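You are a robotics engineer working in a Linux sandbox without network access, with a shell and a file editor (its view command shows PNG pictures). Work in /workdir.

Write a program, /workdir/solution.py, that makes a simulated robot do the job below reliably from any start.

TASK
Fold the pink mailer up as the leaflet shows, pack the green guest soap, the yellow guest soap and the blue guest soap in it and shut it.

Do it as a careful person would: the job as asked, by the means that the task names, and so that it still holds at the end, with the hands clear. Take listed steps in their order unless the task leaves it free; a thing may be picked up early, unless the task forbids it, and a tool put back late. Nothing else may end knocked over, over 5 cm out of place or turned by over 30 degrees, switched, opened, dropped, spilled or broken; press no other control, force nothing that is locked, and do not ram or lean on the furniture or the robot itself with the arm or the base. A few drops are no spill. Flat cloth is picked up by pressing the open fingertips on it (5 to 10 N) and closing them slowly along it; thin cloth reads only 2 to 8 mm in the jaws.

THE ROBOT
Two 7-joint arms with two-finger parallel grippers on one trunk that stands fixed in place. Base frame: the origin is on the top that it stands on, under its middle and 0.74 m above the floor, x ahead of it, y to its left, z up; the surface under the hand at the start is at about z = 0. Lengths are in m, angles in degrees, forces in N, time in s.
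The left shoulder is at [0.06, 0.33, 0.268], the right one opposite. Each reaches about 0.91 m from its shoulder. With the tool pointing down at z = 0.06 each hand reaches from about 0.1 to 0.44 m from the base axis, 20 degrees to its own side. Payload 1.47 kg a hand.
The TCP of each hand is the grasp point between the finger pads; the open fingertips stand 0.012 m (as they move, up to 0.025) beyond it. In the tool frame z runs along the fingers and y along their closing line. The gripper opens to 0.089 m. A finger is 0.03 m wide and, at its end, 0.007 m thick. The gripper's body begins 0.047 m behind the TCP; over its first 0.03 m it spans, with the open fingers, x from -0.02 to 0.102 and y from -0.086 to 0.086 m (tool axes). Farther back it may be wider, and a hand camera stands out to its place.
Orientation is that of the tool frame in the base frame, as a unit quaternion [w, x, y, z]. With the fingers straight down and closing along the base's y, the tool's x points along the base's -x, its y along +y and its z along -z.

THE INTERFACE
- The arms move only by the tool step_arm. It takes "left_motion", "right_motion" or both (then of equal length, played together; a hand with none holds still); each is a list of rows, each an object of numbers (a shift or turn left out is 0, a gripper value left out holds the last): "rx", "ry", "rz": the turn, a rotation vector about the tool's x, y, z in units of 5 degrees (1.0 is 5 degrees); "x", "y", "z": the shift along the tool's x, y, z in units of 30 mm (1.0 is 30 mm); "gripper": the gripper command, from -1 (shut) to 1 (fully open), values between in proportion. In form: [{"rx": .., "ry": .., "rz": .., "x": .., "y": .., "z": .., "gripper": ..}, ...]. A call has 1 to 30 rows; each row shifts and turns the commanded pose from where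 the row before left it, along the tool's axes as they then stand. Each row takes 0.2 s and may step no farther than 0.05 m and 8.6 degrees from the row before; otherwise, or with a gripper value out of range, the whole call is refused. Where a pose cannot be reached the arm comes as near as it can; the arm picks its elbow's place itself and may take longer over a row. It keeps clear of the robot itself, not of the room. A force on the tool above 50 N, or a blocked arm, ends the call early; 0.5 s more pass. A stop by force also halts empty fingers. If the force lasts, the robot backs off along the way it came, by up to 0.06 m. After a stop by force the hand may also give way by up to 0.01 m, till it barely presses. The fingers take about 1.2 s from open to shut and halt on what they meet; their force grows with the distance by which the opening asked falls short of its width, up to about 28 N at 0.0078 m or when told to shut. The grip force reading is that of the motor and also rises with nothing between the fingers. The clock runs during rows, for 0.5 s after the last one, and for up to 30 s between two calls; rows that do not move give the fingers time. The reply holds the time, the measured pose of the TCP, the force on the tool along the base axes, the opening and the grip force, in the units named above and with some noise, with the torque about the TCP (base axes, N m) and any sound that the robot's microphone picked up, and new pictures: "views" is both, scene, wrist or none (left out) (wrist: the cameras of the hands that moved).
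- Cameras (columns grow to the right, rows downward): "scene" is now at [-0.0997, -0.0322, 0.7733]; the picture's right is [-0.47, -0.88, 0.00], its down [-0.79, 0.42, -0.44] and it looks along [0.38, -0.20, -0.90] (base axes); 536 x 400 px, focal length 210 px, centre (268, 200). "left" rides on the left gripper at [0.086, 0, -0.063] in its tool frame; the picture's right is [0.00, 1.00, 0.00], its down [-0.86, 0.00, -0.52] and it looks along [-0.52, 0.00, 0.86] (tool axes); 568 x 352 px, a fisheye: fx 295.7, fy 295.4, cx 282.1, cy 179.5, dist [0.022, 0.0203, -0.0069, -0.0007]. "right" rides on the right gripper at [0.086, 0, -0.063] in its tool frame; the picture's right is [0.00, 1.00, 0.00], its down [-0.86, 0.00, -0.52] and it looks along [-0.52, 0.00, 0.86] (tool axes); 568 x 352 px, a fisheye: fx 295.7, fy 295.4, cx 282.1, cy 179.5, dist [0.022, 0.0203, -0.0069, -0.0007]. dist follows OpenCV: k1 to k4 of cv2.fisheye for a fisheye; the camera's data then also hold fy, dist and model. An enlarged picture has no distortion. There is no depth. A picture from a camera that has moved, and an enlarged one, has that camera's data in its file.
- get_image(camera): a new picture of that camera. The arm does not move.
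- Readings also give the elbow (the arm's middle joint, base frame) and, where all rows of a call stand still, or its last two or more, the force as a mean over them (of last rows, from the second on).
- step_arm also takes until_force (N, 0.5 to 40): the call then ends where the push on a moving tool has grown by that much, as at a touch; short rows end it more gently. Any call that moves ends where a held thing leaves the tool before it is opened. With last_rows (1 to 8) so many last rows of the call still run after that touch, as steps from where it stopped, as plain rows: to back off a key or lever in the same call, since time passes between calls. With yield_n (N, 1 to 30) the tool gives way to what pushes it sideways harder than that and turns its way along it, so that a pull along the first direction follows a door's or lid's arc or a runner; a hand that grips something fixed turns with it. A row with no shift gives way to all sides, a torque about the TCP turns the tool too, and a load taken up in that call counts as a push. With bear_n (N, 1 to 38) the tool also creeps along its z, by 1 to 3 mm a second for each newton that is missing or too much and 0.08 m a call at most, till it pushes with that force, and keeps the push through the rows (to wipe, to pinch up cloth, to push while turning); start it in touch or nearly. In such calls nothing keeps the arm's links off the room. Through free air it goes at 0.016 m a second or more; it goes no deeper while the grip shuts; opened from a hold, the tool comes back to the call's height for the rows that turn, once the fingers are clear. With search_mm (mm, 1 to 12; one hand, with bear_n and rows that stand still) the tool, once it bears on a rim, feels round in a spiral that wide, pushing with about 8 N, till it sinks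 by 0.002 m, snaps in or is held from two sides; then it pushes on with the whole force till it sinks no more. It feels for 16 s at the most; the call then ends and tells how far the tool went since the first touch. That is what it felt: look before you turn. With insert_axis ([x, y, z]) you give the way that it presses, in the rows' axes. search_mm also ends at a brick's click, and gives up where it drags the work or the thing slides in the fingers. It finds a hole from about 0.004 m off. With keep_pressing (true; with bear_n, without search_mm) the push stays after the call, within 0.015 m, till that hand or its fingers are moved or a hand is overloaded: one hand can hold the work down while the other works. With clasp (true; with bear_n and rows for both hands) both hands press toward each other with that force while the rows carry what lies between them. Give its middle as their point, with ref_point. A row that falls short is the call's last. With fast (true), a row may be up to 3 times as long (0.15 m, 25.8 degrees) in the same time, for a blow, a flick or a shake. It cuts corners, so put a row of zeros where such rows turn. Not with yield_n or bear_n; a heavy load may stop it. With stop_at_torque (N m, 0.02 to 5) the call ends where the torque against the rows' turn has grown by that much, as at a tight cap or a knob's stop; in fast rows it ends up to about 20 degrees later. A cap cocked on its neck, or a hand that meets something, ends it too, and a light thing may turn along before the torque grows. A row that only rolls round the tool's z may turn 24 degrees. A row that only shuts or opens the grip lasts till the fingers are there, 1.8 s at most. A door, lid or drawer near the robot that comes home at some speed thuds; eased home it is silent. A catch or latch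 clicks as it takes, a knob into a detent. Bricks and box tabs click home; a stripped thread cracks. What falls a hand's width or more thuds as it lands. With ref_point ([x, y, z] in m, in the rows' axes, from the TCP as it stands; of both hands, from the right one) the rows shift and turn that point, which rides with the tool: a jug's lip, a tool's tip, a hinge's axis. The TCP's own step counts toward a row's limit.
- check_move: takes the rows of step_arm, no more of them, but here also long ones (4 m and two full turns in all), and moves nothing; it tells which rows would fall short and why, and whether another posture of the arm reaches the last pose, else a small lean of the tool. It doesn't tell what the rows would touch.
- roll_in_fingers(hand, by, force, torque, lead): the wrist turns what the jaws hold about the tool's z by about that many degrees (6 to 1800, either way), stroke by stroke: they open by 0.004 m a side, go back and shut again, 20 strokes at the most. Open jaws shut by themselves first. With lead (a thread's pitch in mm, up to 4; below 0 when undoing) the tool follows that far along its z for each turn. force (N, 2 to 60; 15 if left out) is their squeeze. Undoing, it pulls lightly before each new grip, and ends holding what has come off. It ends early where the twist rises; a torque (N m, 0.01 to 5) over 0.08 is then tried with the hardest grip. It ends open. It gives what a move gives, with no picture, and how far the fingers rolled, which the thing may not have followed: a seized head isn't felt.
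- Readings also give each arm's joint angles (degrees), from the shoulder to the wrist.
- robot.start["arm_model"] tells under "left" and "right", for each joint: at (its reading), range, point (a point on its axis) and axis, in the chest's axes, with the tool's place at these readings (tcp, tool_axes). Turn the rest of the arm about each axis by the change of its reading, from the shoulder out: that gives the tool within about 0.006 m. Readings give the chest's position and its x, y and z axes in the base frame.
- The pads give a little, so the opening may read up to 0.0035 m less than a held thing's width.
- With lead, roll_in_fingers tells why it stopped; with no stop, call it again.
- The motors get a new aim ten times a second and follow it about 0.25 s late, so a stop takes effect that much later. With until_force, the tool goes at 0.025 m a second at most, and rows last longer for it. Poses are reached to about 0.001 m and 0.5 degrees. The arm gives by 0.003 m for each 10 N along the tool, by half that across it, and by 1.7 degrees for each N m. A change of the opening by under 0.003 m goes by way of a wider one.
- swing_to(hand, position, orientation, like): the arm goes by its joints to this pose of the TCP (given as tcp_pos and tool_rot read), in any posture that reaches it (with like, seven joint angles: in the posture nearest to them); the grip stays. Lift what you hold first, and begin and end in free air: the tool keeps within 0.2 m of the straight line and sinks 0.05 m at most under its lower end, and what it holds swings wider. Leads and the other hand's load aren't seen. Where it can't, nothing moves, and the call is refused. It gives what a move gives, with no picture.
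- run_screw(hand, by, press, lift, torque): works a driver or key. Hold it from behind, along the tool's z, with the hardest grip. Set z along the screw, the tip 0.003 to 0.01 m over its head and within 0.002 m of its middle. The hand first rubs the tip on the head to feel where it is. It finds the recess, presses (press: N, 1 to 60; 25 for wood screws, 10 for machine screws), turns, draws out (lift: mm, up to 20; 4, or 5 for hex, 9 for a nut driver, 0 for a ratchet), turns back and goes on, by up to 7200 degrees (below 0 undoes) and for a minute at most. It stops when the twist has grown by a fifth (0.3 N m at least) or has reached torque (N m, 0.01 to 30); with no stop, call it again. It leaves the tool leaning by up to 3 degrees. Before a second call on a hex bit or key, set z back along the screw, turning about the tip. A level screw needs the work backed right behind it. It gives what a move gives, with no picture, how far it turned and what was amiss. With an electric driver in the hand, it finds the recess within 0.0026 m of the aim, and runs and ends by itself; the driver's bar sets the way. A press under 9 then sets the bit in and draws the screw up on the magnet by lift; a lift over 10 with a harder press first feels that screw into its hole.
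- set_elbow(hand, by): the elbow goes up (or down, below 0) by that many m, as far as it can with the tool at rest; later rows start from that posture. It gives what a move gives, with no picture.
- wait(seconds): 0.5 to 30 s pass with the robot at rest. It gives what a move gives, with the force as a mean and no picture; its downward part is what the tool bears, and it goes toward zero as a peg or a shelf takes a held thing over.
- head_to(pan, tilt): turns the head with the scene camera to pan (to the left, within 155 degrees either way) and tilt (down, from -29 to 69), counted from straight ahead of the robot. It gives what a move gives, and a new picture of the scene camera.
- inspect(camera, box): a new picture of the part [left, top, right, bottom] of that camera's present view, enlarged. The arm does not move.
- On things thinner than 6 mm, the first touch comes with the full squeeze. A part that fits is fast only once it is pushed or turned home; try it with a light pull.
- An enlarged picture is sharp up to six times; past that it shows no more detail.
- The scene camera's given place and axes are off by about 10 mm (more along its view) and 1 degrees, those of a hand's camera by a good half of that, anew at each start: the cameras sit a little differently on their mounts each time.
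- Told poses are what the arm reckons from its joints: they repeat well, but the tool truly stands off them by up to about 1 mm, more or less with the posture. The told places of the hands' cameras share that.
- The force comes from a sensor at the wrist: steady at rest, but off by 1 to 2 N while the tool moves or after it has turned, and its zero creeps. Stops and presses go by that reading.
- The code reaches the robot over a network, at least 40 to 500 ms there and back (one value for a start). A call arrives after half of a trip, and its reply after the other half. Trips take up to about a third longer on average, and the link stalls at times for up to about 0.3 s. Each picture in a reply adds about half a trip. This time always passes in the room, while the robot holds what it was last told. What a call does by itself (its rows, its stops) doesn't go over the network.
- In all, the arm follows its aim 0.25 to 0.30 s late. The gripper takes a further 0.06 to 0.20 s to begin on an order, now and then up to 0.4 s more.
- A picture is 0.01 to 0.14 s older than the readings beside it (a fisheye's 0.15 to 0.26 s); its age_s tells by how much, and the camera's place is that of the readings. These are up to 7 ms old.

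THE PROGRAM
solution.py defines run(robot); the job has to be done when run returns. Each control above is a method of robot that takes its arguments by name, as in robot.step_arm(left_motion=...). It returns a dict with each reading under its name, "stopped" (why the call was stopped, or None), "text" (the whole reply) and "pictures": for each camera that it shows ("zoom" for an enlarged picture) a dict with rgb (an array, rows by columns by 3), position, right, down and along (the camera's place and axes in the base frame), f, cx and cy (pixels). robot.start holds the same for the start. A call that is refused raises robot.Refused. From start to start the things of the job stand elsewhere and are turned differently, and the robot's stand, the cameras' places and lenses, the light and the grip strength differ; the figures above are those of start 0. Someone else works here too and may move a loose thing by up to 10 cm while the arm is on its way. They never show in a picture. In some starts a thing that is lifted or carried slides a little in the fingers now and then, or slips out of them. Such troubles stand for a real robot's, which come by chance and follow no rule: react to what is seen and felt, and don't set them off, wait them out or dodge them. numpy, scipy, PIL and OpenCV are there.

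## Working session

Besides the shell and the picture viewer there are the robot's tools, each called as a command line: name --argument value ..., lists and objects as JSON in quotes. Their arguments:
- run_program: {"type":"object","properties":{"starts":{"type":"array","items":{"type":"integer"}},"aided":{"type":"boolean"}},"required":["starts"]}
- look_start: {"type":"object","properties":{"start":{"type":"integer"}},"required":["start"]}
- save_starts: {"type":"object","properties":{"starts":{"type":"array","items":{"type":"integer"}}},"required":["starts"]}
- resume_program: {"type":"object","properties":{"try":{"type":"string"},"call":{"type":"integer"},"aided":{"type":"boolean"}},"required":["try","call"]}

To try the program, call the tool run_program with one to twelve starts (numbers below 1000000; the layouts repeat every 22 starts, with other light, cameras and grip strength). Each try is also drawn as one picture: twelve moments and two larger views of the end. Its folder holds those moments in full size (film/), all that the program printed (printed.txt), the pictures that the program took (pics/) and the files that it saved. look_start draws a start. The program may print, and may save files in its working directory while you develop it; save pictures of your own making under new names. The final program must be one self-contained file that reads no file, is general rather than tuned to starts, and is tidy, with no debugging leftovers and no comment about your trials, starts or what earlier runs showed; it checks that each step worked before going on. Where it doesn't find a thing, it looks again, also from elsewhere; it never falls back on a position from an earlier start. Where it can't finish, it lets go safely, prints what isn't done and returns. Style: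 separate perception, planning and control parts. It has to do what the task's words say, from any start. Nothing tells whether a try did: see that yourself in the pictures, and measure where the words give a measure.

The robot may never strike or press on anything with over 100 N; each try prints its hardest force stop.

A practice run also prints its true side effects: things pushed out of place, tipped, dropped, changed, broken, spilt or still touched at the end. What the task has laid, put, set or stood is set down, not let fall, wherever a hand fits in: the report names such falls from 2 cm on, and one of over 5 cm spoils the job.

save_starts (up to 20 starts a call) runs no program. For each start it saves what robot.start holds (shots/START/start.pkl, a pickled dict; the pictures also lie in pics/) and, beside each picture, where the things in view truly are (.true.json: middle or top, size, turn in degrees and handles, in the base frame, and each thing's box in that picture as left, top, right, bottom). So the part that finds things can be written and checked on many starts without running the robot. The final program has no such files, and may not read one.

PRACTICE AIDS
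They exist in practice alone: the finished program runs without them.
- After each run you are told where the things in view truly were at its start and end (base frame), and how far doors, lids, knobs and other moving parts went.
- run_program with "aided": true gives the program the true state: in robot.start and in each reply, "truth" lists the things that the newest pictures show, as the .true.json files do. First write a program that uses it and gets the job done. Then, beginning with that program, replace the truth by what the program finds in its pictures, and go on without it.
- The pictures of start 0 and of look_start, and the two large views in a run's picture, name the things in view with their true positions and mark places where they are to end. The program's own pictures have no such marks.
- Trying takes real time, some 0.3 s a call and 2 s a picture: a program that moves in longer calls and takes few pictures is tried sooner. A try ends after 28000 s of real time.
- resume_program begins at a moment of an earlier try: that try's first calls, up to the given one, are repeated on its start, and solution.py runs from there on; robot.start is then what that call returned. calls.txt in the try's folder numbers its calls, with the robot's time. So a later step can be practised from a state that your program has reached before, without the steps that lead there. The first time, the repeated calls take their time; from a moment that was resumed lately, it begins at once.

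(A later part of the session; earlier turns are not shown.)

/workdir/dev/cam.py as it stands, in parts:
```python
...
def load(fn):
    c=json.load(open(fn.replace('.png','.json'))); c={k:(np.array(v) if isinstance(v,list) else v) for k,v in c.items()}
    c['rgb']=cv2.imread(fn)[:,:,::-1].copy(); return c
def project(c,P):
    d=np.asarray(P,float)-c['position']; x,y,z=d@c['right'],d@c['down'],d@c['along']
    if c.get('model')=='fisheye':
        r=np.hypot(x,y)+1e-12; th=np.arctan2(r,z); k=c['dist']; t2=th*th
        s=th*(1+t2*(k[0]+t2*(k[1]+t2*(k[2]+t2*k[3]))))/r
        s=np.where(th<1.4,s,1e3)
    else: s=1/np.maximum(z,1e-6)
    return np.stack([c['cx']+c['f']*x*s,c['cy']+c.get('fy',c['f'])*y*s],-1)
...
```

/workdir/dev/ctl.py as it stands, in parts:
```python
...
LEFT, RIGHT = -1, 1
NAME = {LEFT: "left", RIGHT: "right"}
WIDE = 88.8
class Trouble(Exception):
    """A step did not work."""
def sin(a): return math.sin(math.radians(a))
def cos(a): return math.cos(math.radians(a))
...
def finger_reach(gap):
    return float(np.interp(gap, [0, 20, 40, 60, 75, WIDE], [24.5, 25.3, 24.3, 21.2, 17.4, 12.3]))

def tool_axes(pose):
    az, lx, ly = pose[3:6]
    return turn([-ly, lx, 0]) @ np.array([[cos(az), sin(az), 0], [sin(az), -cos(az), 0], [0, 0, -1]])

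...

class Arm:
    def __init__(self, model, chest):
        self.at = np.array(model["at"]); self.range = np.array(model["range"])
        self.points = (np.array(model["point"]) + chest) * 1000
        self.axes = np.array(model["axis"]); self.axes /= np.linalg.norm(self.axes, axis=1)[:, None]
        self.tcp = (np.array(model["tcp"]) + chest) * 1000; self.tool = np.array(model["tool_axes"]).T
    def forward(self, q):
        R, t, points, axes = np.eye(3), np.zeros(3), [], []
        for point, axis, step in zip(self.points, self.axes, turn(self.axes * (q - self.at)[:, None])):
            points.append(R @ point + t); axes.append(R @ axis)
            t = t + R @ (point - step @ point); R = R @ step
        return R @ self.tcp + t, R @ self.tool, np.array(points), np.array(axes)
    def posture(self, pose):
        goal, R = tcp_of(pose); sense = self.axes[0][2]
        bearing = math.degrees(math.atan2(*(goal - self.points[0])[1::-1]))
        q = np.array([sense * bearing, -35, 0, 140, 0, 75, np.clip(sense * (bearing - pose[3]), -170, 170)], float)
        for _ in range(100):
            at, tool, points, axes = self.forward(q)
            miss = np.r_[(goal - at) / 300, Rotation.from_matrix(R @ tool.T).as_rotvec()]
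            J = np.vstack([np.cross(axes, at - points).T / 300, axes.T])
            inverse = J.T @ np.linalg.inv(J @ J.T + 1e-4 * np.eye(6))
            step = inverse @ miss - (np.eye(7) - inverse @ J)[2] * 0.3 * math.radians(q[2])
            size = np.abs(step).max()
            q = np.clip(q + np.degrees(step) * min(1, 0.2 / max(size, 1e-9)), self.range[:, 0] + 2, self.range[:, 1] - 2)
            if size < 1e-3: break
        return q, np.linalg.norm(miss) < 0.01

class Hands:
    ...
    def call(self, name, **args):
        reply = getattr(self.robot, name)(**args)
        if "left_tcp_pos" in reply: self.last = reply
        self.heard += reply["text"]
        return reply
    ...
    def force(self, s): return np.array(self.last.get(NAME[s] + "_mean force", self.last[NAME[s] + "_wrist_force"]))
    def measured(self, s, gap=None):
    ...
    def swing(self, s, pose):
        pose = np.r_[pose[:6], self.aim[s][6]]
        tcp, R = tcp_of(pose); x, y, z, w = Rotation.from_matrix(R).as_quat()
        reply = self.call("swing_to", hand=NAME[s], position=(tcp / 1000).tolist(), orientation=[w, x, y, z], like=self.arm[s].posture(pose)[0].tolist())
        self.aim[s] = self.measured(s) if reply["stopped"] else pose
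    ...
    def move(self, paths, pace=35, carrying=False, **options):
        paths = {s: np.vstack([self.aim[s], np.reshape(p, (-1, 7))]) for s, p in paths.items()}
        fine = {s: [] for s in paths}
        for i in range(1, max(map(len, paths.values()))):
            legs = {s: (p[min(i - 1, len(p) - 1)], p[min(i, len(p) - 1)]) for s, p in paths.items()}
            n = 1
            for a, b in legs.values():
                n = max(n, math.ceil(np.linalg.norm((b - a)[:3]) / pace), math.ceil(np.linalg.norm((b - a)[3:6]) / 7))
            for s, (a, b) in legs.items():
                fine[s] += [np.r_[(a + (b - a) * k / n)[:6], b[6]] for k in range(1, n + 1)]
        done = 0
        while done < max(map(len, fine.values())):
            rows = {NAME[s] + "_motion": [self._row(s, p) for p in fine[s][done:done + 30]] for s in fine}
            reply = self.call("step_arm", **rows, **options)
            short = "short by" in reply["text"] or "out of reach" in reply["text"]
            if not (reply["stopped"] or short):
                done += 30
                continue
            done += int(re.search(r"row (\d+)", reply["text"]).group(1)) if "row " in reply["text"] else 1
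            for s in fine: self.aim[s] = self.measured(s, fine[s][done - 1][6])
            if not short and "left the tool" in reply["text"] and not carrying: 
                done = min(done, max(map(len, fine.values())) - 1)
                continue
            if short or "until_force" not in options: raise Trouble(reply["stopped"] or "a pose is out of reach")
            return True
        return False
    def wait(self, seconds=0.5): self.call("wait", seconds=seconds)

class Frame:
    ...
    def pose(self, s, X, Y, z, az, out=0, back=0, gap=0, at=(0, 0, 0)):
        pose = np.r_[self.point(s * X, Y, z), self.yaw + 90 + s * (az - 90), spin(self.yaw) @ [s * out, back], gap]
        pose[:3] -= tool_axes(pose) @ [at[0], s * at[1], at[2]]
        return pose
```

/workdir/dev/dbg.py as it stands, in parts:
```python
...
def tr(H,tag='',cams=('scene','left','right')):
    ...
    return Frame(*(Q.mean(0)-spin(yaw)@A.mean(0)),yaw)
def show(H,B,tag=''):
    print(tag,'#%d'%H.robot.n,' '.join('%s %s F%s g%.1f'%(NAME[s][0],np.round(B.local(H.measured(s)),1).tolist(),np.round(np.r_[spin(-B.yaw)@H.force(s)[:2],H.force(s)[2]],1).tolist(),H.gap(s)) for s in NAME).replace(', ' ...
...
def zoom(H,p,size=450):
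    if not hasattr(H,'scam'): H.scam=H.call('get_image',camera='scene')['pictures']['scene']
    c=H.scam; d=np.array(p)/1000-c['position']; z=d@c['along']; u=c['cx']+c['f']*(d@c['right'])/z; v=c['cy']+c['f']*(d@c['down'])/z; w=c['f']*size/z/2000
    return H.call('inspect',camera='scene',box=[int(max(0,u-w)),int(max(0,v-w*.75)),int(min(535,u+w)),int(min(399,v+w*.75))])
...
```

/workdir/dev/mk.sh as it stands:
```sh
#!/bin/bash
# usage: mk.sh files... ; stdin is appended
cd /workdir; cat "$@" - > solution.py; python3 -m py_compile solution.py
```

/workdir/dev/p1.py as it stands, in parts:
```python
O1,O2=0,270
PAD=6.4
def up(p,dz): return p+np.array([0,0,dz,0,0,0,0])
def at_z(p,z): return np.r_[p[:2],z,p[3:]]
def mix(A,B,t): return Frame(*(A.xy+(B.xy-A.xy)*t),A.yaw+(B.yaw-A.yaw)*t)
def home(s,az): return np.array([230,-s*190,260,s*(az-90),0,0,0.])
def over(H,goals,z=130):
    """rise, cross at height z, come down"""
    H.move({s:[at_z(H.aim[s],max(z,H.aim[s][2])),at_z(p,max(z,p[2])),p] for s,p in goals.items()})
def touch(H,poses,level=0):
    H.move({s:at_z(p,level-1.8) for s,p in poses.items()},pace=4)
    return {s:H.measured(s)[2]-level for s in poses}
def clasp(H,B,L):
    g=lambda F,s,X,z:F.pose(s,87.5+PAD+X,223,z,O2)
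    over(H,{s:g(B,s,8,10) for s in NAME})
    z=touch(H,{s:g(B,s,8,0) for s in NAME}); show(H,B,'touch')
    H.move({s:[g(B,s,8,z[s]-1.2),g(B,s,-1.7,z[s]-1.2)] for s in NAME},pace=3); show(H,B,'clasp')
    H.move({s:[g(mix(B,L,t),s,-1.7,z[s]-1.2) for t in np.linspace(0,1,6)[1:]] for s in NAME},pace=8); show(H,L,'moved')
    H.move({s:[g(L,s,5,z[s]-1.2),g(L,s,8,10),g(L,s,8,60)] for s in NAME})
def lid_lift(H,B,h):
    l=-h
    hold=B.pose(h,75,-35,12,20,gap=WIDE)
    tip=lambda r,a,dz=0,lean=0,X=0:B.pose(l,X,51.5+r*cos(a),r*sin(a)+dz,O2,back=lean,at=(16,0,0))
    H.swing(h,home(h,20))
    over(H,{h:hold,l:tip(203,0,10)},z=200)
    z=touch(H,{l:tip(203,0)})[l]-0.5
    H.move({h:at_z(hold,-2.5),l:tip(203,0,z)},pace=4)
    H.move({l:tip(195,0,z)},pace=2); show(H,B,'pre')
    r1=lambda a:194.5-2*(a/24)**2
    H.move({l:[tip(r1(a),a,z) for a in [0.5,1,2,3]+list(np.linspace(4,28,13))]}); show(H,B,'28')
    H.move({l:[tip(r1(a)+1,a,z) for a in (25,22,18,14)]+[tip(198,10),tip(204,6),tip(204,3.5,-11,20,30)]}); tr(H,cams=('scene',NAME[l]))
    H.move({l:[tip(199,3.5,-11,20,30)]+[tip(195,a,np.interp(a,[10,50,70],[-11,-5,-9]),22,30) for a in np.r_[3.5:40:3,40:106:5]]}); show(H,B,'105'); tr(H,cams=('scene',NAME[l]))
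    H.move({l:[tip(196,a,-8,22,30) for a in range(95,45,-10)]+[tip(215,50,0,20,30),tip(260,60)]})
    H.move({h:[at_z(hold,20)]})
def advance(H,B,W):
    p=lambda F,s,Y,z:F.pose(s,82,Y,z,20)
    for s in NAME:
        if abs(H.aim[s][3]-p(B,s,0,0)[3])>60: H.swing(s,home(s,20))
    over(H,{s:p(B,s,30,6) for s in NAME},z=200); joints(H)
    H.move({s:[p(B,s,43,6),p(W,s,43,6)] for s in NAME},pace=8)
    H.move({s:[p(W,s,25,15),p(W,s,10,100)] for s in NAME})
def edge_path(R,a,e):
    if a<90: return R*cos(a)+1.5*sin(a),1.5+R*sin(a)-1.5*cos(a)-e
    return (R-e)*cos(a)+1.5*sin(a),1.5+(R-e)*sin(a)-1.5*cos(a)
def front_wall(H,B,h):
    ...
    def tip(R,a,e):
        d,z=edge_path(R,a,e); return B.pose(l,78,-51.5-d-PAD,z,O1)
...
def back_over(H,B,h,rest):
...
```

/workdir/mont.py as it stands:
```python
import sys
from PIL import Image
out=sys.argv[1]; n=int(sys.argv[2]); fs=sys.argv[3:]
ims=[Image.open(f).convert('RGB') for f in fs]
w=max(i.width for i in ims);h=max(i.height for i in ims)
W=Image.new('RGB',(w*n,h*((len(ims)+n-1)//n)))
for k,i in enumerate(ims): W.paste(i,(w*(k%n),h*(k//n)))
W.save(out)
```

```bash
cd /workdir && python3 - <<'EOF'
s=open('dev/ctl.py').read()
s=s.replace('''class Arm:''','''def lowest(pose):
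    R = tool_axes(pose)
    return pose[2] - 15 * abs(R[2, 0]) - (pose[6] / 2 + 6.4) * abs(R[2, 1])

class Arm:''')
s=s.replace('''        done = 0
''','''        if min(lowest(p) for s in fine for p in fine[s]) < -9: raise Trouble("a path would run into the table")
        done = 0
''')
open('dev/ctl.py','w').write(s)
s=open('dev/p1.py').read()
s=s.replace("np.linspace(4,28,13)","np.linspace(4,30,14)").replace("tip(204,3.5,-11,20,30)","tip(204,2.5,-8,0,30)").replace("[tip(199,3.5,-11,20,30)]+[tip(195,a,np.interp(a,[10,50,70],[-11,-5,-9]),22,30) for a in np.r_[3.5:40:3,40:106:5]]","[tip(199,2.5,-8,0,30)]+[tip(195,a,np.interp(a,[2.5,15,50,70],[-8,-11,-5,-9]),min(22,(a-2.5)*2.5),30) for a in np.r_[2.5:40:3,40:106:5]]")
open('dev/p1.py','w').write(s)
EOF
dev/mk.sh dev/ctl.py dev/dbg.py dev/p1.py <<'EOF'
def main(H):
    B=tr(H)
    lid_lift(H,B,RIGHT); B=tr(H)
    advance(H,B,Frame(228,-10,-90)); B=tr(H)
    front_wall(H,B,RIGHT); B=tr(H)
    back_over(H,B,RIGHT,48); B=tr(H)
EOF
```

```text
(no output)
```

resume_program --try "022_start16" --call 26 --aided true

```text
start 16: the program ran to its end; ended at 109 s after 31 calls; force stops 1, the hardest at 50 N; side effects: none; picture: runs/027_start16/film.png
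truly, at the start (base frame, m): pink mailer middle [0.143, -0.045, 0.002], turned -88.0 degrees; green guest soap middle [0.342, 0.171, 0.01], turned -135.0 degrees; pink mailer inside top [0.147, -0.045, 0.003], turned -88.0 degrees; yellow guest soap middle [0.182, 0.256, 0.01], turned 6.0 degrees; blue guest soap middle [0.217, -0.326, 0.01], turned 120.0 degrees; mailer leaflet middle [0.503, -0.093, 0.133], turned -92.0 degrees; coffee soap bar middle [0.378, 0.33, 0.029], turned -92.0 degrees; pink mailer right lid wing middle [0.303, -0.15, 0.002], turned to 0.0 degrees (shut 90.0, open 0.0); pink mailer left lid wing middle [0.294, 0.072, 0.002], turned to 0.0 degrees (shut 90.0, open 0.0); pink mailer right back ear middle [0.225, -0.164, 0.002], turned to 0.0 degrees (shut 90.0, open 0.0); pink mailer tuck flap middle [0.371, -0.036, 0.002], turned to -0.0 degrees (shut 90.0, open 0.0); pink mailer lid middle [0.298, -0.039, 0.002], turned to -0.0 degrees (shut 90.0, open 0.0); pink mailer back wall middle [0.222, -0.042, 0.002], turned to -0.0 degrees (shut 90.0, open 0.0); pink mailer left back ear middle [0.215, 0.08, 0.002], turned to 0.0 degrees (shut 90.0, open 0.0); pink mailer right outer wall middle [0.149, -0.175, 0.002], turned to -0.0 degrees (shut 90.0, open 0.0); pink mailer right wall top middle [0.15, -0.205, 0.002], turned to 0.0 degrees (shut 90.0, open 0.0)
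truly, at the end (base frame, m): pink mailer middle [0.164, -0.009, 0.002], turned -91.0 degrees; green guest soap middle [0.342, 0.171, 0.01], turned -135.0 degrees; pink mailer inside top [0.168, -0.009, 0.003], turned -91.0 degrees; yellow guest soap middle [0.182, 0.256, 0.01], turned 6.0 degrees; blue guest soap middle [0.217, -0.326, 0.01], turned 120.0 degrees; pink mailer back wall middle [0.237, -0.01, 0.017], turned to 34.5 degrees (shut 90.0, open 0.0); pink mailer left front ear middle [0.089, 0.115, 0.002], turned to 0.0 degrees (shut 90.0, open 0.0); pink mailer front wall middle [0.086, -0.007, 0.002], turned to 0.1 degrees (shut 90.0, open 0.0); pink mailer right back ear middle [0.233, -0.133, 0.016], turned to 0.0 degrees (shut 90.0, open 0.0); pink mailer right outer wall middle [0.161, -0.139, 0.002], turned to 0.3 degrees (shut 90.0, open 0.0); pink mailer lid middle [0.296, -0.012, 0.065], turned to 7.4 degrees (shut 90.0, open 0.0); pink mailer right wall top middle [0.16, -0.169, 0.002], turned to -0.0 degrees (shut 90.0, open 0.0); pink mailer right lid wing middle [0.294, -0.123, 0.065], turned to 0.0 degrees (shut 90.0, open 0.0); pink mailer left outer wall middle [0.166, 0.121, 0.002], turned to 0.1 degrees (shut 90.0, open 0.0); pink mailer right front ear middle [0.084, -0.13, 0.002], turned to 0.0 degrees (shut 90.0, open 0.0); pink mailer left wall top middle [0.167, 0.151, 0.002], turned to -0.0 degrees (shut 90.0, open 0.0)
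truly, parts that move: pink mailer right lid wing turns from 90 (shut) to 0 (open) degrees: 0 at the start, 0 to 0 on the way, 0 at the end; pink mailer left lid wing turns from 90 (shut) to 0 (open) degrees: 0 at the start, 0 to 0 on the way, 0 at the end; pink mailer right back ear turns from 90 (shut) to 0 (open) degrees: 0 at the start, 0 to 0 on the way, 0 at the end; pink mailer tuck flap turns from 90 (shut) to 0 (open) degrees: -0 at the start, -0 to 5.3 on the way, 1.3 at the end; pink mailer lid turns from 90 (shut) to 0 (open) degrees: -0 at the start, -0 to 22.4 on the way, 7.4 at the end; pink mailer back wall turns from 90 (shut) to 0 (open) degrees: -0 at the start, -0 to 83.8 on the way, 34.5 at the end; pink mailer left back ear turns from 90 (shut) to 0 (open) degrees: 0 at the start, 0 to 0 on the way, 0 at the end; pink mailer right outer wall turns from 90 (shut) to 0 (open) degrees: -0 at the start, -0 to 0.4 on the way, 0.3 at the end
   T  #3 ([0.09, -0.011, 0.002], -90.0, 0) 
pre #8 l [-0.2,265.4,0.0] F[0.0,4.7,0.6] g0.0 r [73.5,-34.9,2.4] F[6.0,-0.3,18.7] g89.1
28 #9 l [-0.5,236.9,96.4] F[-0.6,5.9,1.7] g0.0 r [73.1,-35.3,2.4] F[5.0,-1.6,18.0] g89.1
   T  #12 ([0.089, -0.01, 0.002], -89.0, 0) L=5
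105 #13 l [-31.0,21.8,177.9] F[-7.4,13.2,9.0] g0.0 r [72.4,-37.9,2.5] F[0.0,-11.5,13.7] g89.7
   T  #15 ([0.085, -0.008, 0.003], -87.0, 1) BW=84 L=22 TF=5
   T  #20 ([0.086, -0.01, 0.002], -88.0, 0) BW=39 L=9
   J [42, -16, 44, 170, 28, 25, 132] [54, -18, 29, 173, 21, 24, 130]
   T  #27 ([0.168, -0.009, 0.031], -89.0, 34) BW=34
   J [41, -24, 63, 168, 44, 31, 153] [45, -4, 21, 162, 4, 21, -119]
  #30 stopped in row 3 (left hand): the force on the tool passed its limit at 50 N (the readings are from after the stop); the commanded pose is now the measured one
TROUBLE stopped in row 3 (left hand): the force on the tool passed its limit at 50 N (the readings are from after the stop); the commanded pose is now the measured one [174, 252, 229, 188, 122]
   J [42, -18, 62, 169, 40, 26, 156] [45, -4, 21, 162, 4, 21, -119]
```

View /workdir/runs/027_start16/film.png

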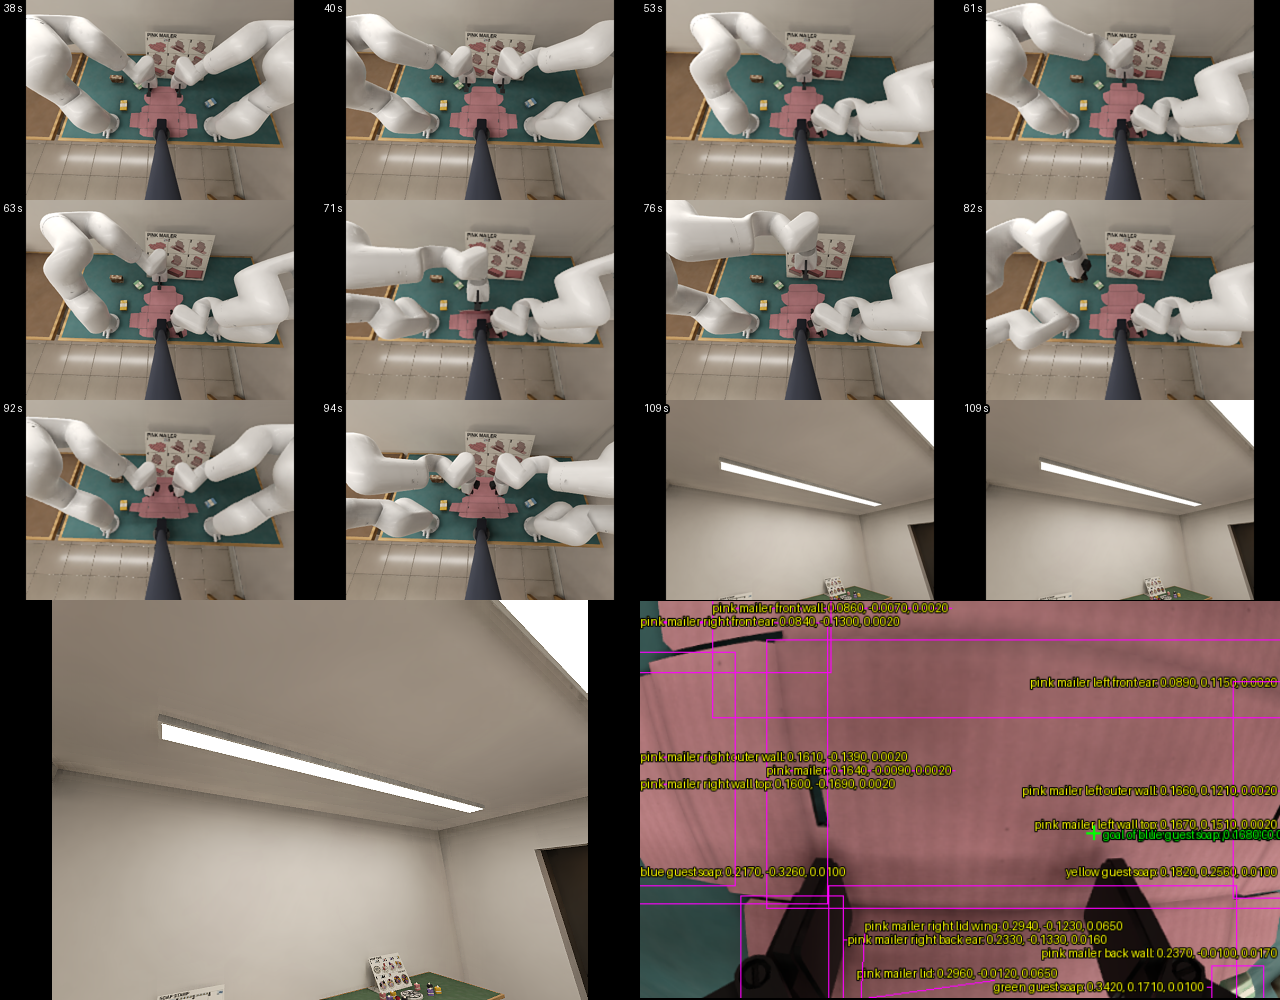

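```bash
cd /workdir && dev/mk.sh dev/ctl.py dev/dbg.py dev/p1.py <<'EOF'
def main(H):
    B=Frame(0,0,0); p=H.aim[LEFT].copy(); show(H,B)
    for z in (6,3,1,0):
        H.move({LEFT:at_z(p,z)},until_force=6,pace=1); show(H,B); print(H.last['left_ft_torque'])
        if np.linalg.norm(H.force(LEFT))>5: break
    H.move({RIGHT:[up(H.aim[RIGHT],40),np.r_[200,-200,60,130,30,-30,WIDE]]})
    H.call('get_image',camera='right'); H.call('get_image',camera='left'); zoom(H,[30,40,50],350)
    H.move({LEFT:[up(p,20),up(p,20)+[60,60,0,0,0,0,0],np.r_[170,120,60,-150,35,25,0]]}); H.call('get_image',camera='left')
EOF
```

```text
(no output)
```

resume_program --try "027_start16" --call 55

```text
start 16: the program ran to its end; ended at 129 s after 13 calls; force stops 0; side effects: none; picture: runs/028_start16/film.png
truly, at the start (base frame, m): pink mailer middle [0.143, -0.045, 0.002], turned -88.0 degrees; green guest soap middle [0.342, 0.171, 0.01], turned -135.0 degrees; pink mailer inside top [0.147, -0.045, 0.003], turned -88.0 degrees; yellow guest soap middle [0.182, 0.256, 0.01], turned 6.0 degrees; blue guest soap middle [0.217, -0.326, 0.01], turned 120.0 degrees; mailer leaflet middle [0.503, -0.093, 0.133], turned -92.0 degrees; coffee soap bar middle [0.378, 0.33, 0.029], turned -92.0 degrees; pink mailer right lid wing middle [0.303, -0.15, 0.002], turned to 0.0 degrees (shut 90.0, open 0.0); pink mailer left lid wing middle [0.294, 0.072, 0.002], turned to 0.0 degrees (shut 90.0, open 0.0); pink mailer right back ear middle [0.225, -0.164, 0.002], turned to 0.0 degrees (shut 90.0, open 0.0); pink mailer tuck flap middle [0.371, -0.036, 0.002], turned to -0.0 degrees (shut 90.0, open 0.0); pink mailer lid middle [0.298, -0.039, 0.002], turned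 to -0.0 degrees (shut 90.0, open 0.0); pink mailer back wall middle [0.222, -0.042, 0.002], turned to -0.0 degrees (shut 90.0, open 0.0); pink mailer left back ear middle [0.215, 0.08, 0.002], turned to 0.0 degrees (shut 90.0, open 0.0); pink mailer right outer wall middle [0.149, -0.175, 0.002], turned to -0.0 degrees (shut 90.0, open 0.0); pink mailer right wall top middle [0.15, -0.205, 0.002], turned to 0.0 degrees (shut 90.0, open 0.0)
truly, at the end (base frame, m): pink mailer middle [0.164, -0.009, 0.002], turned -91.0 degrees; pink mailer inside top [0.168, -0.009, 0.003], turned -91.0 degrees; yellow guest soap middle [0.182, 0.256, 0.01], turned 6.0 degrees; blue guest soap middle [0.217, -0.326, 0.01], turned 120.0 degrees; pink mailer left outer wall middle [0.166, 0.121, 0.002], turned to 0.1 degrees (shut 90.0, open 0.0); pink mailer left wall top middle [0.167, 0.151, 0.002], turned to -0.0 degrees (shut 90.0, open 0.0); pink mailer right inner wall middle [0.16, -0.198, 0.002], turned to -0.0 degrees (shut 90.0, open 0.0); pink mailer left back ear middle [0.238, 0.112, 0.016], turned to 0.0 degrees (shut 90.0, open 0.0); pink mailer right wall top middle [0.16, -0.169, 0.002], turned to -0.0 degrees (shut 90.0, open 0.0); pink mailer left inner wall middle [0.167, 0.18, 0.002], turned to -0.0 degrees (shut 90.0, open 0.0); pink mailer right back ear middle [0.233, -0.133, 0.016], turned to 0.0 degrees (shut 90.0, open 0.0); pink mailer right outer wall middle [0.161, -0.139, 0.002], turned to 0.3 degrees (shut 90.0, open 0.0); pink mailer left lid wing middle [0.299, 0.099, 0.065], turned to 0.0 degrees (shut 90.0, open 0.0); pink mailer right lid wing middle [0.294, -0.123, 0.065], turned to 0.0 degrees (shut 90.0, open 0.0); pink mailer left front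 ear middle [0.089, 0.115, 0.002], turned to 0.0 degrees (shut 90.0, open 0.0); pink mailer right front ear middle [0.084, -0.13, 0.002], turned to 0.0 degrees (shut 90.0, open 0.0)
truly, parts that move: pink mailer right lid wing turns from 90 (shut) to 0 (open) degrees: 0 at the start, 0 to 0 on the way, 0 at the end; pink mailer left lid wing turns from 90 (shut) to 0 (open) degrees: 0 at the start, 0 to 0 on the way, 0 at the end; pink mailer right back ear turns from 90 (shut) to 0 (open) degrees: 0 at the start, 0 to 0 on the way, 0 at the end; pink mailer tuck flap turns from 90 (shut) to 0 (open) degrees: -0 at the start, -0 to 5.3 on the way, 1.3 at the end; pink mailer lid turns from 90 (shut) to 0 (open) degrees: -0 at the start, -0 to 22.4 on the way, 7.4 at the end; pink mailer back wall turns from 90 (shut) to 0 (open) degrees: -0 at the start, -0 to 83.8 on the way, 34.5 at the end; pink mailer left back ear turns from 90 (shut) to 0 (open) degrees: 0 at the start, 0 to 0 on the way, 0 at the end; pink mailer right outer wall turns from 90 (shut) to 0 (open) degrees: -0 at the start, -0 to 0.4 on the way, 0.3 at the end
 #0 l [48.6,68.0,10.2] F[0.2,1.5,1.2] g0.0 r [192.1,-53.9,12.0] F[0.2,0.4,-0.1] g88.8
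 #1 l [49.2,67.7,6.4] F[-0.1,0.0,0.5] g0.0 r [192.1,-54.1,12.0] F[0.1,0.1,0.0] g88.8
[0.0, -0.02, 0.0]
 #2 l [49.2,67.4,2.9] F[-0.3,-0.2,0.0] g0.0 r [192.1,-54.2,12.0] F[0.0,0.3,0.1] g88.8
[0.03, -0.04, 0.01]
 #3 l [48.9,67.3,1.0] F[-0.2,0.1,0.0] g0.0 r [192.1,-54.2,12.0] F[-0.3,0.2,0.1] g88.8
[-0.02, -0.03, 0.0]
 #4 l [49.2,67.7,-0.1] F[0.1,0.1,0.4] g0.0 r [192.1,-54.2,12.0] F[-0.1,0.2,0.1] g88.8
[-0.01, 0.05, 0.01]
```

```bash
cd /workdir && python3 mont.py pics/a.png 2 $(ls runs/028_start16/pics/*.png | tail -4)
```

```text
(no output)
```

View /workdir/pics/a.png

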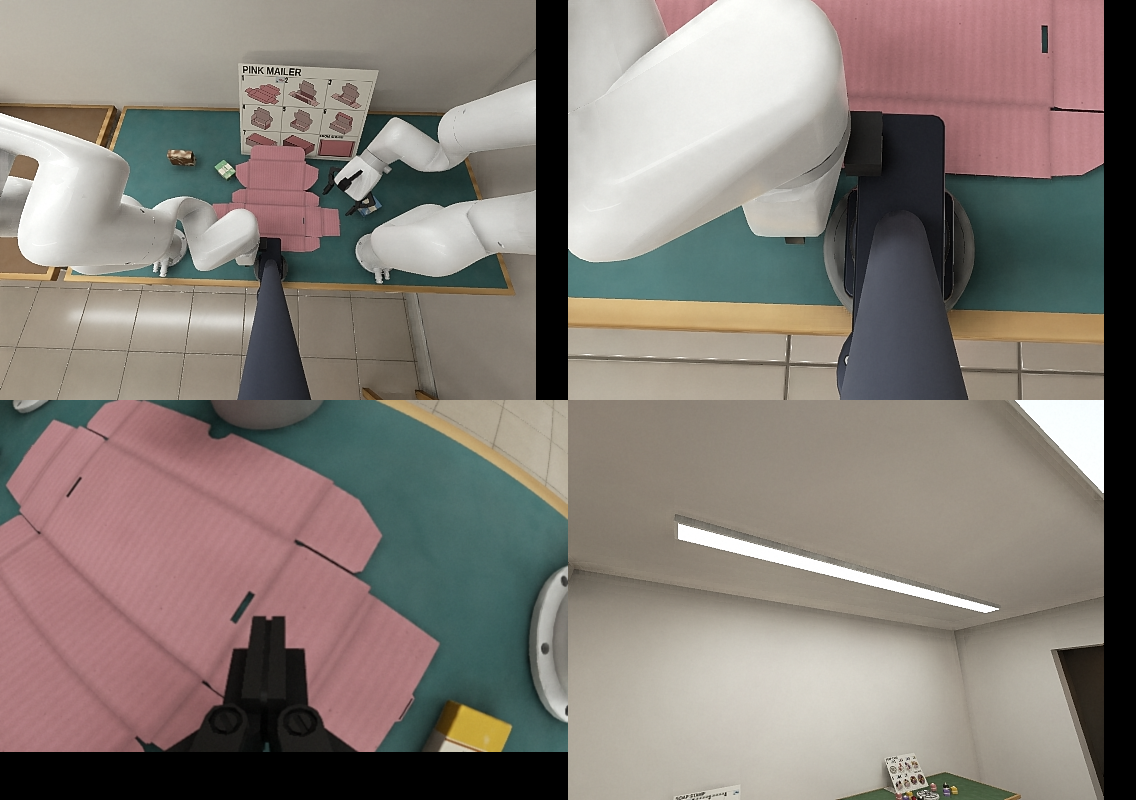

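```bash
cd /workdir && dev/mk.sh dev/ctl.py dev/dbg.py dev/p1.py <<'EOF'
def main(H):
    import pickle
    H.swing(LEFT,np.r_[260,330,260,-90,0,0,0]); H.swing(RIGHT,np.r_[260,-150,200,0,0,0,0])
    H.move({LEFT:np.r_[260,130,200,-90,0,0,WIDE],RIGHT:np.r_[260,-150,130,0,0,0,0]})
    H.swing(LEFT,np.r_[260,130,150,90,0,0,WIDE])
    H.move({LEFT:np.r_[260,70,130,90,0,52,WIDE]})
    out=[]
    for az,g in ((0,0),(90,0),(90,WIDE)):
        H.move({RIGHT:np.r_[260,-170,130,az,0,0,g]}); H.wait(1.5)
        out.append((H.call('get_image',camera='left')['pictures']['left'],H.measured(RIGHT)))
    H.move({RIGHT:np.r_[300,-270,200,90,0,0,WIDE],LEFT:np.r_[230,40,60,10,40,7,WIDE]})
    out.append((H.call('get_image',camera='left')['pictures']['left'],None))
    pickle.dump(out,open('hand.pkl','wb'))
EOF
```

```text
(no output)
```

run_program --starts '[19]' --aided true

```text
start 19: the program ran to its end; ended at 34 s after 17 calls; force stops 0; side effects: none; picture: runs/029_start19/film.png
truly, at the start (base frame, m): pink mailer middle [0.211, -0.078, 0.002], turned 102.0 degrees; green guest soap middle [0.201, -0.417, 0.01], turned -145.0 degrees; pink mailer inside top [0.207, -0.078, 0.003], turned 102.0 degrees; yellow guest soap middle [0.29, -0.405, 0.01], turned 84.0 degrees; blue guest soap middle [0.225, 0.336, 0.01], turned 30.0 degrees; pink mailer front wall middle [0.287, -0.061, 0.002], turned to 0.0 degrees (shut 90.0, open 0.0); pink mailer left front ear middle [0.313, -0.18, 0.002], turned to -0.0 degrees (shut 90.0, open 0.0); pink mailer right front ear middle [0.26, 0.058, 0.002], turned to -0.0 degrees (shut 90.0, open 0.0); pink mailer left outer wall middle [0.239, -0.204, 0.002], turned to -0.0 degrees (shut 90.0, open 0.0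); pink mailer left wall top middle [0.246, -0.234, 0.002], turned to -0.0 degrees (shut 90.0, open 0.0); pink mailer left inner wall middle [0.252, -0.262, 0.002], turned to 0.0 degrees (shut 90.0, open 0.0); pink mailer right outer wall middle [0.183, 0.049, 0.002], turned to -0.0 degrees (shut 90.0, open 0.0); pink mailer right wall top middle [0.177, 0.079, 0.002], turned to 0.0 degrees (shut 90.0, open 0.0); coffee soap bar middle [-0.028, -0.48, 0.029], turned 88.0 degrees; pink mailer back wall middle [0.135, -0.094, 0.002], turned to -0.0 degrees (shut 90.0, open 0.0); pink mailer right inner wall middle [0.171, 0.107, 0.002], turned to 0.0 degrees (shut 90.0, open 0.0)
truly, at the end (base frame, m): pink mailer middle [0.211, -0.078, 0.002], turned 102.0 degrees; green guest soap middle [0.201, -0.417, 0.01], turned -145.0 degrees; pink mailer inside top [0.207, -0.078, 0.003], turned 102.0 degrees; yellow guest soap middle [0.29, -0.405, 0.01], turned 84.0 degrees; pink mailer right front ear middle [0.26, 0.058, 0.002], turned to -0.0 degrees (shut 90.0, open 0.0); pink mailer right outer wall middle [0.183, 0.049, 0.002], turned to -0.0 degrees (shut 90.0, open 0.0); pink mailer right wall top middle [0.177, 0.079, 0.002], turned to 0.0 degrees (shut 90.0, open 0.0); pink mailer right inner wall middle [0.171, 0.107, 0.002], turned to 0.0 degrees (shut 90.0, open 0.0); pink mailer front wall middle [0.287, -0.061, 0.002], turned to 0.0 degrees (shut 90.0, open 0.0); pink mailer right back ear middle [0.11, 0.025, 0.002], turned to 0.0 degrees (shut 90.0, open 0.0); pink mailer back wall middle [0.135, -0.094, 0.002], turned to -0.0 degrees (shut 90.0, open 0.0); pink mailer left inner wall middle [0.252, -0.262, 0.002], turned to 0.0 degrees (shut 90.0, open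 0.0); pink mailer right lid wing middle [0.036, -0.003, 0.002], turned to 0.0 degrees (shut 90.0, open 0.0); pink mailer left wall top middle [0.246, -0.234, 0.002], turned to -0.0 degrees (shut 90.0, open 0.0); pink mailer left outer wall middle [0.239, -0.204, 0.002], turned to -0.0 degrees (shut 90.0, open 0.0); pink mailer left front ear middle [0.313, -0.18, 0.002], turned to -0.0 degrees (shut 90.0, open 0.0)
truly, parts that move: pink mailer front wall turns from 90 (shut) to 0 (open) degrees: 0 at the start, 0 to 0 on the way, 0 at the end; pink mailer left front ear turns from 90 (shut) to 0 (open) degrees: -0 at the start, -0 to -0 on the way, -0 at the end; pink mailer right front ear turns from 90 (shut) to 0 (open) degrees: -0 at the start, -0 to -0 on the way, -0 at the end; pink mailer left outer wall turns from 90 (shut) to 0 (open) degrees: -0 at the start, -0 to -0 on the way, -0 at the end; pink mailer left wall top turns from 90 (shut) to 0 (open) degrees: -0 at the start, -0 to -0 on the way, -0 at the end; pink mailer left inner wall turns from 90 (shut) to 0 (open) degrees: 0 at the start, 0 to 0 on the way, 0 at the end; pink mailer right outer wall turns from 90 (shut) to 0 (open) degrees: -0 at the start, -0 to -0 on the way, -0 at the end; pink mailer right wall top turns from 90 (shut) to 0 (open) degrees: 0 at the start, 0 to 0 on the way, 0 at the end
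```

```bash
cd /workdir && cat > dev/t1.py <<'EOF'
import pickle,sys,glob; sys.path.insert(0,'dev')
from cam import *; from ctl import *
out=pickle.load(open(glob.glob('runs/029*/hand.pkl')[0],'rb')); ims=[]
for i,(c,p) in enumerate(out):
    im=cv2.resize(c['rgb'][:,:,::-1],None,fx=2.5,fy=2.5,interpolation=cv2.INTER_CUBIC)
    if p is not None:
        R=tool_axes(p); u=R[:,0 if i==0 else 1]; P=lambda a,b:(p[:3]+u*a-R[:,2]*b)/1000
    else: P=lambda a,b:np.array([0,a,b])/1000
    for a in range(-120,121,20):
        for b in range(0,301,20):
            q=(project(c,P(a,b))+.5)*2.5; cv2.circle(im,tuple(q.astype(int)),2,(0,0,255) if a%100 and b%100 else (0,255,0),-1)
    ims.append(im[0:640,460:960])
cv2.imwrite('pics/a.png',np.hstack(ims))
EOF
python3 dev/t1.py
```

```text
(no output)
```

View /workdir/pics/a.png

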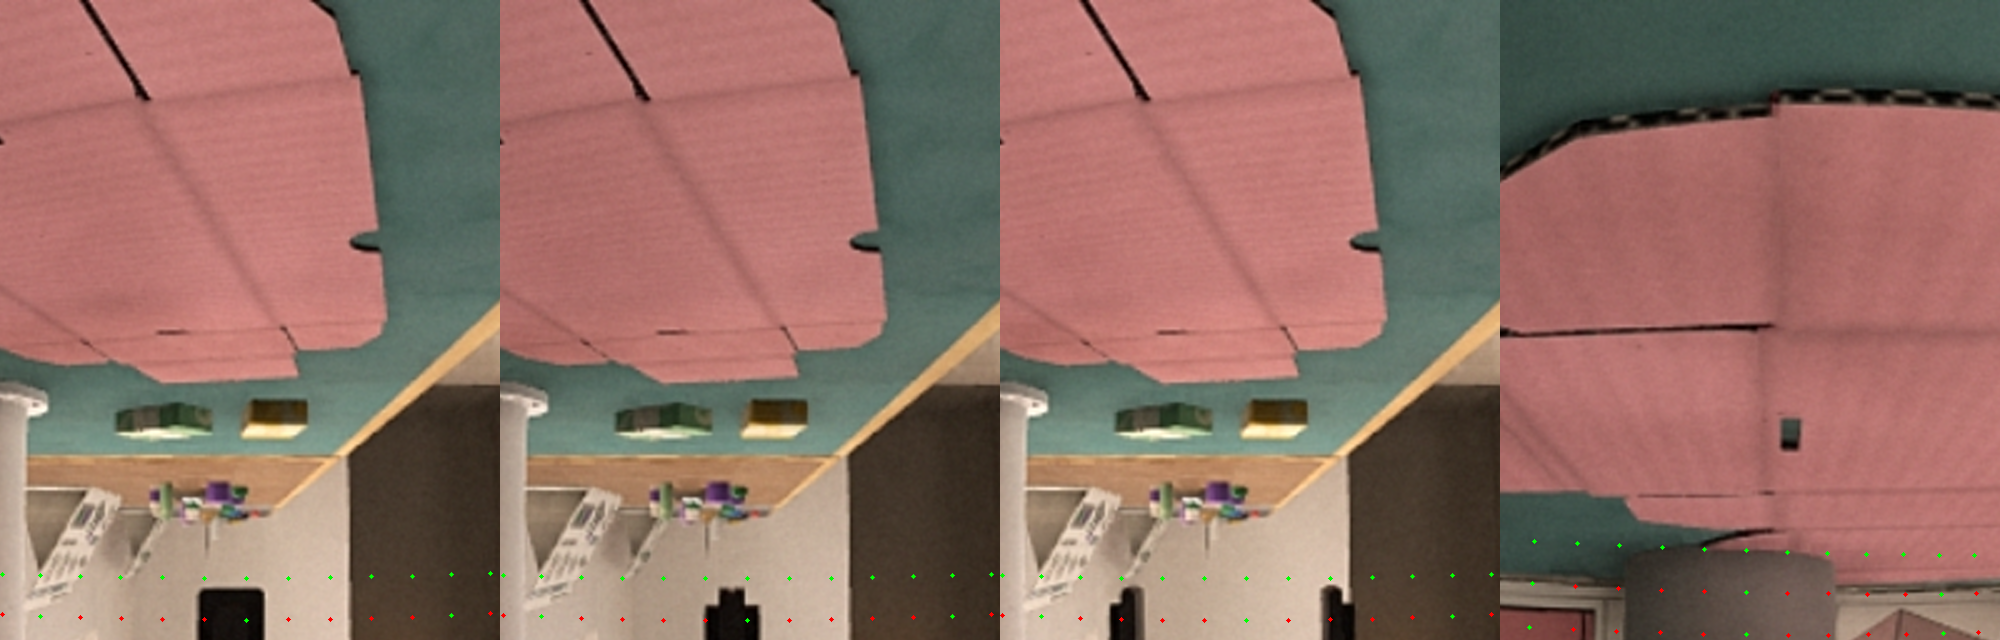

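```bash
cd /workdir && sed -i 's/ims.append(im\[0:640,460:960\])/ims.append(im[500:880,460:960][::-1,::-1])/' dev/t1.py && python3 dev/t1.py
```

```text
(no output)
```

View /workdir/pics/a.png

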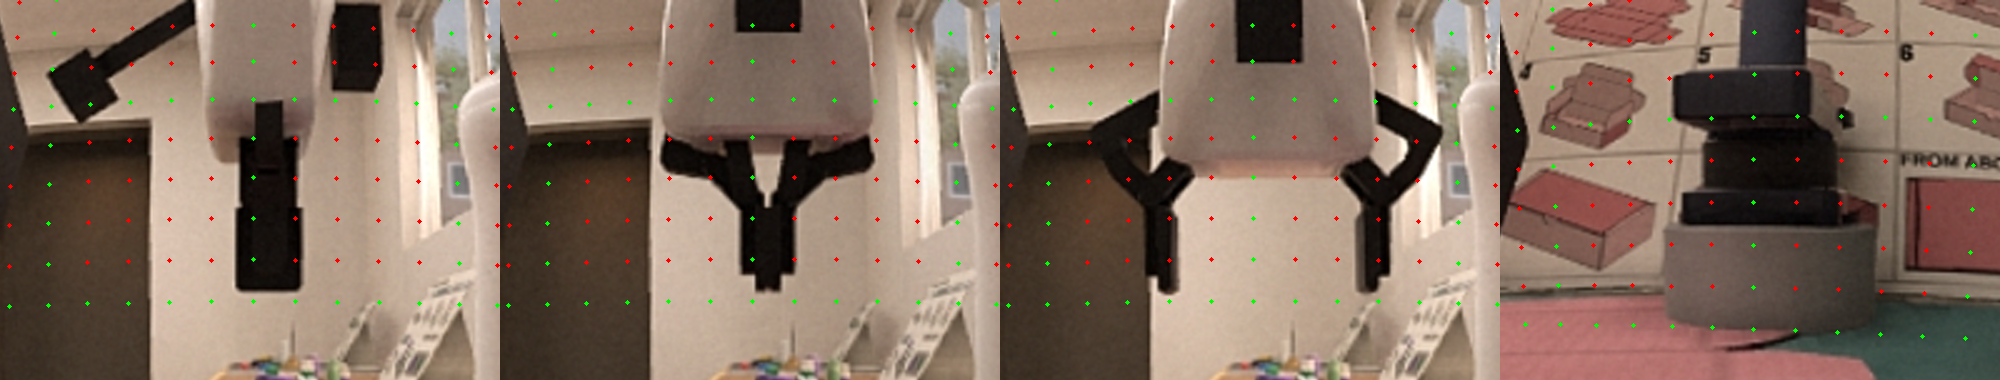

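```bash
cd /workdir
python3 - <<'EOF'
s=open('dev/ctl.py').read()
s=s.replace('''class Arm:''','''def hand_points(pose):
    gap = pose[6]; body = 47.5 + finger_reach(gap); half = gap / 2
    blocks = [(-23, 23, 0, 48, body, body + 30), (-30, 30, 0, 46, body + 30, body + 75), (-32, 32, 0, 32, body + 75, body + 180),
              (-53, -30, 0, 13, body + 29, body + 75), (72, 103, 0, 12, body + 13, body + 50), (30, 80, 0, 10, body + 45, body + 70),
              (-15, 15, half, half + 6.4, 0, 41), (-8, 8, half + 6.4, half + 13.4, 10, 41), (-14, 14, half, half + 26, 50, 60),
              (-7, 7, 40, 50 + 0.39 * gap, 58 + 0.15 * gap, 72 + 0.15 * gap)]
    points = np.vstack([np.stack(np.meshgrid(*[np.linspace(a, b, 2 + int((b - a) / 18)) for a, b in np.reshape(block, (3, 2))]), -1).reshape(-1, 3) for block in blocks])
    return pose[:3] + np.vstack([points * [1, 1, -1], points * [1, -1, -1]]) @ tool_axes(pose).T

def mast_clearance(points):
    x, y, z = points.T; r = np.hypot(x, y)
    return min(np.maximum(r - 51, z - 80).min(), (r - 18).min(), np.max([abs(x - 30) - 55, abs(y) - 25, abs(z - 90) - 12], axis=0).min())

class Arm:''')
s=s.replace('''        done = 0
''','''        if min(mast_clearance(hand_points(p)) for s in fine for p in fine[s]) < 2: raise Trouble("a path would run into the mast")
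        done = 0
''')
open('dev/ctl.py','w').write(s)
s=open('dev/p1.py').read()
a=s.index("def clasp"); b=s.index("def lid_lift")
s=s[:a]+'''def clasp(H,B,L,back=0,lid=0):
    Y=51.5+53*cos(back)+99.8*cos(back+lid)+18.5; z0=53*sin(back)+99.8*sin(back+lid)-12
    low=z0<5
    g=lambda F,s,X,z:F.pose(s,87.5+(PAD if low else 13.4)+X,Y,z,O2)
    for s in NAME:
        if abs(H.aim[s][3]-g(B,s,0,0)[3])>90: H.move({s:at_z(H.aim[s],max(150,H.aim[s][2]))}); H.swing(s,home(s,O2))
    over(H,{s:g(B,s,8,max(z0,10)) for s in NAME},z=z0+130)
    z={s:z0 for s in NAME}
    if low: z={s:v-1.2 for s,v in touch(H,{s:g(B,s,8,0) for s in NAME}).items()}
    H.move({s:[g(B,s,8,z[s]),g(B,s,-1.7,z[s])] for s in NAME},pace=3); show(H,B,'clasp')
    H.move({s:[g(mix(B,L,t),s,-1.7,z[s]) for t in np.linspace(0,1,6)[1:]] for s in NAME},pace=8); show(H,L,'moved')
    H.move({s:[g(L,s,2,z[s]),g(L,s,5,z[s]),g(L,s,8,z[s]+10),g(L,s,8,z[s]+70)] for s in NAME})
'''+s[b:]
a=s.index("def advance"); b=s.index("def edge_path")
s=s[:a]+s[b:]
s=s.replace("40:106:5","40:96:5").replace("range(95,45,-10)","range(85,45,-10)")
open('dev/p1.py','w').write(s)
s=open('dev/dbg.py').read()
s=s.replace("def show(","def ang(H,n): return H.T['pink mailer '+n]['now']\ndef show(")
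open('dev/dbg.py','w').write(s)
EOF
dev/mk.sh dev/ctl.py dev/dbg.py dev/p1.py <<'EOF'
def main(H):
    B=tr(H)
    lid_lift(H,B,RIGHT); B=tr(H)
    clasp(H,B,Frame(228,-10,-90),ang(H,'back wall'),ang(H,'lid')); B=tr(H)
    front_wall(H,B,RIGHT); B=tr(H)
    back_over(H,B,RIGHT,ang(H,'back wall')+.73*ang(H,'lid')); B=tr(H)
EOF
```

```text
(no output)
```

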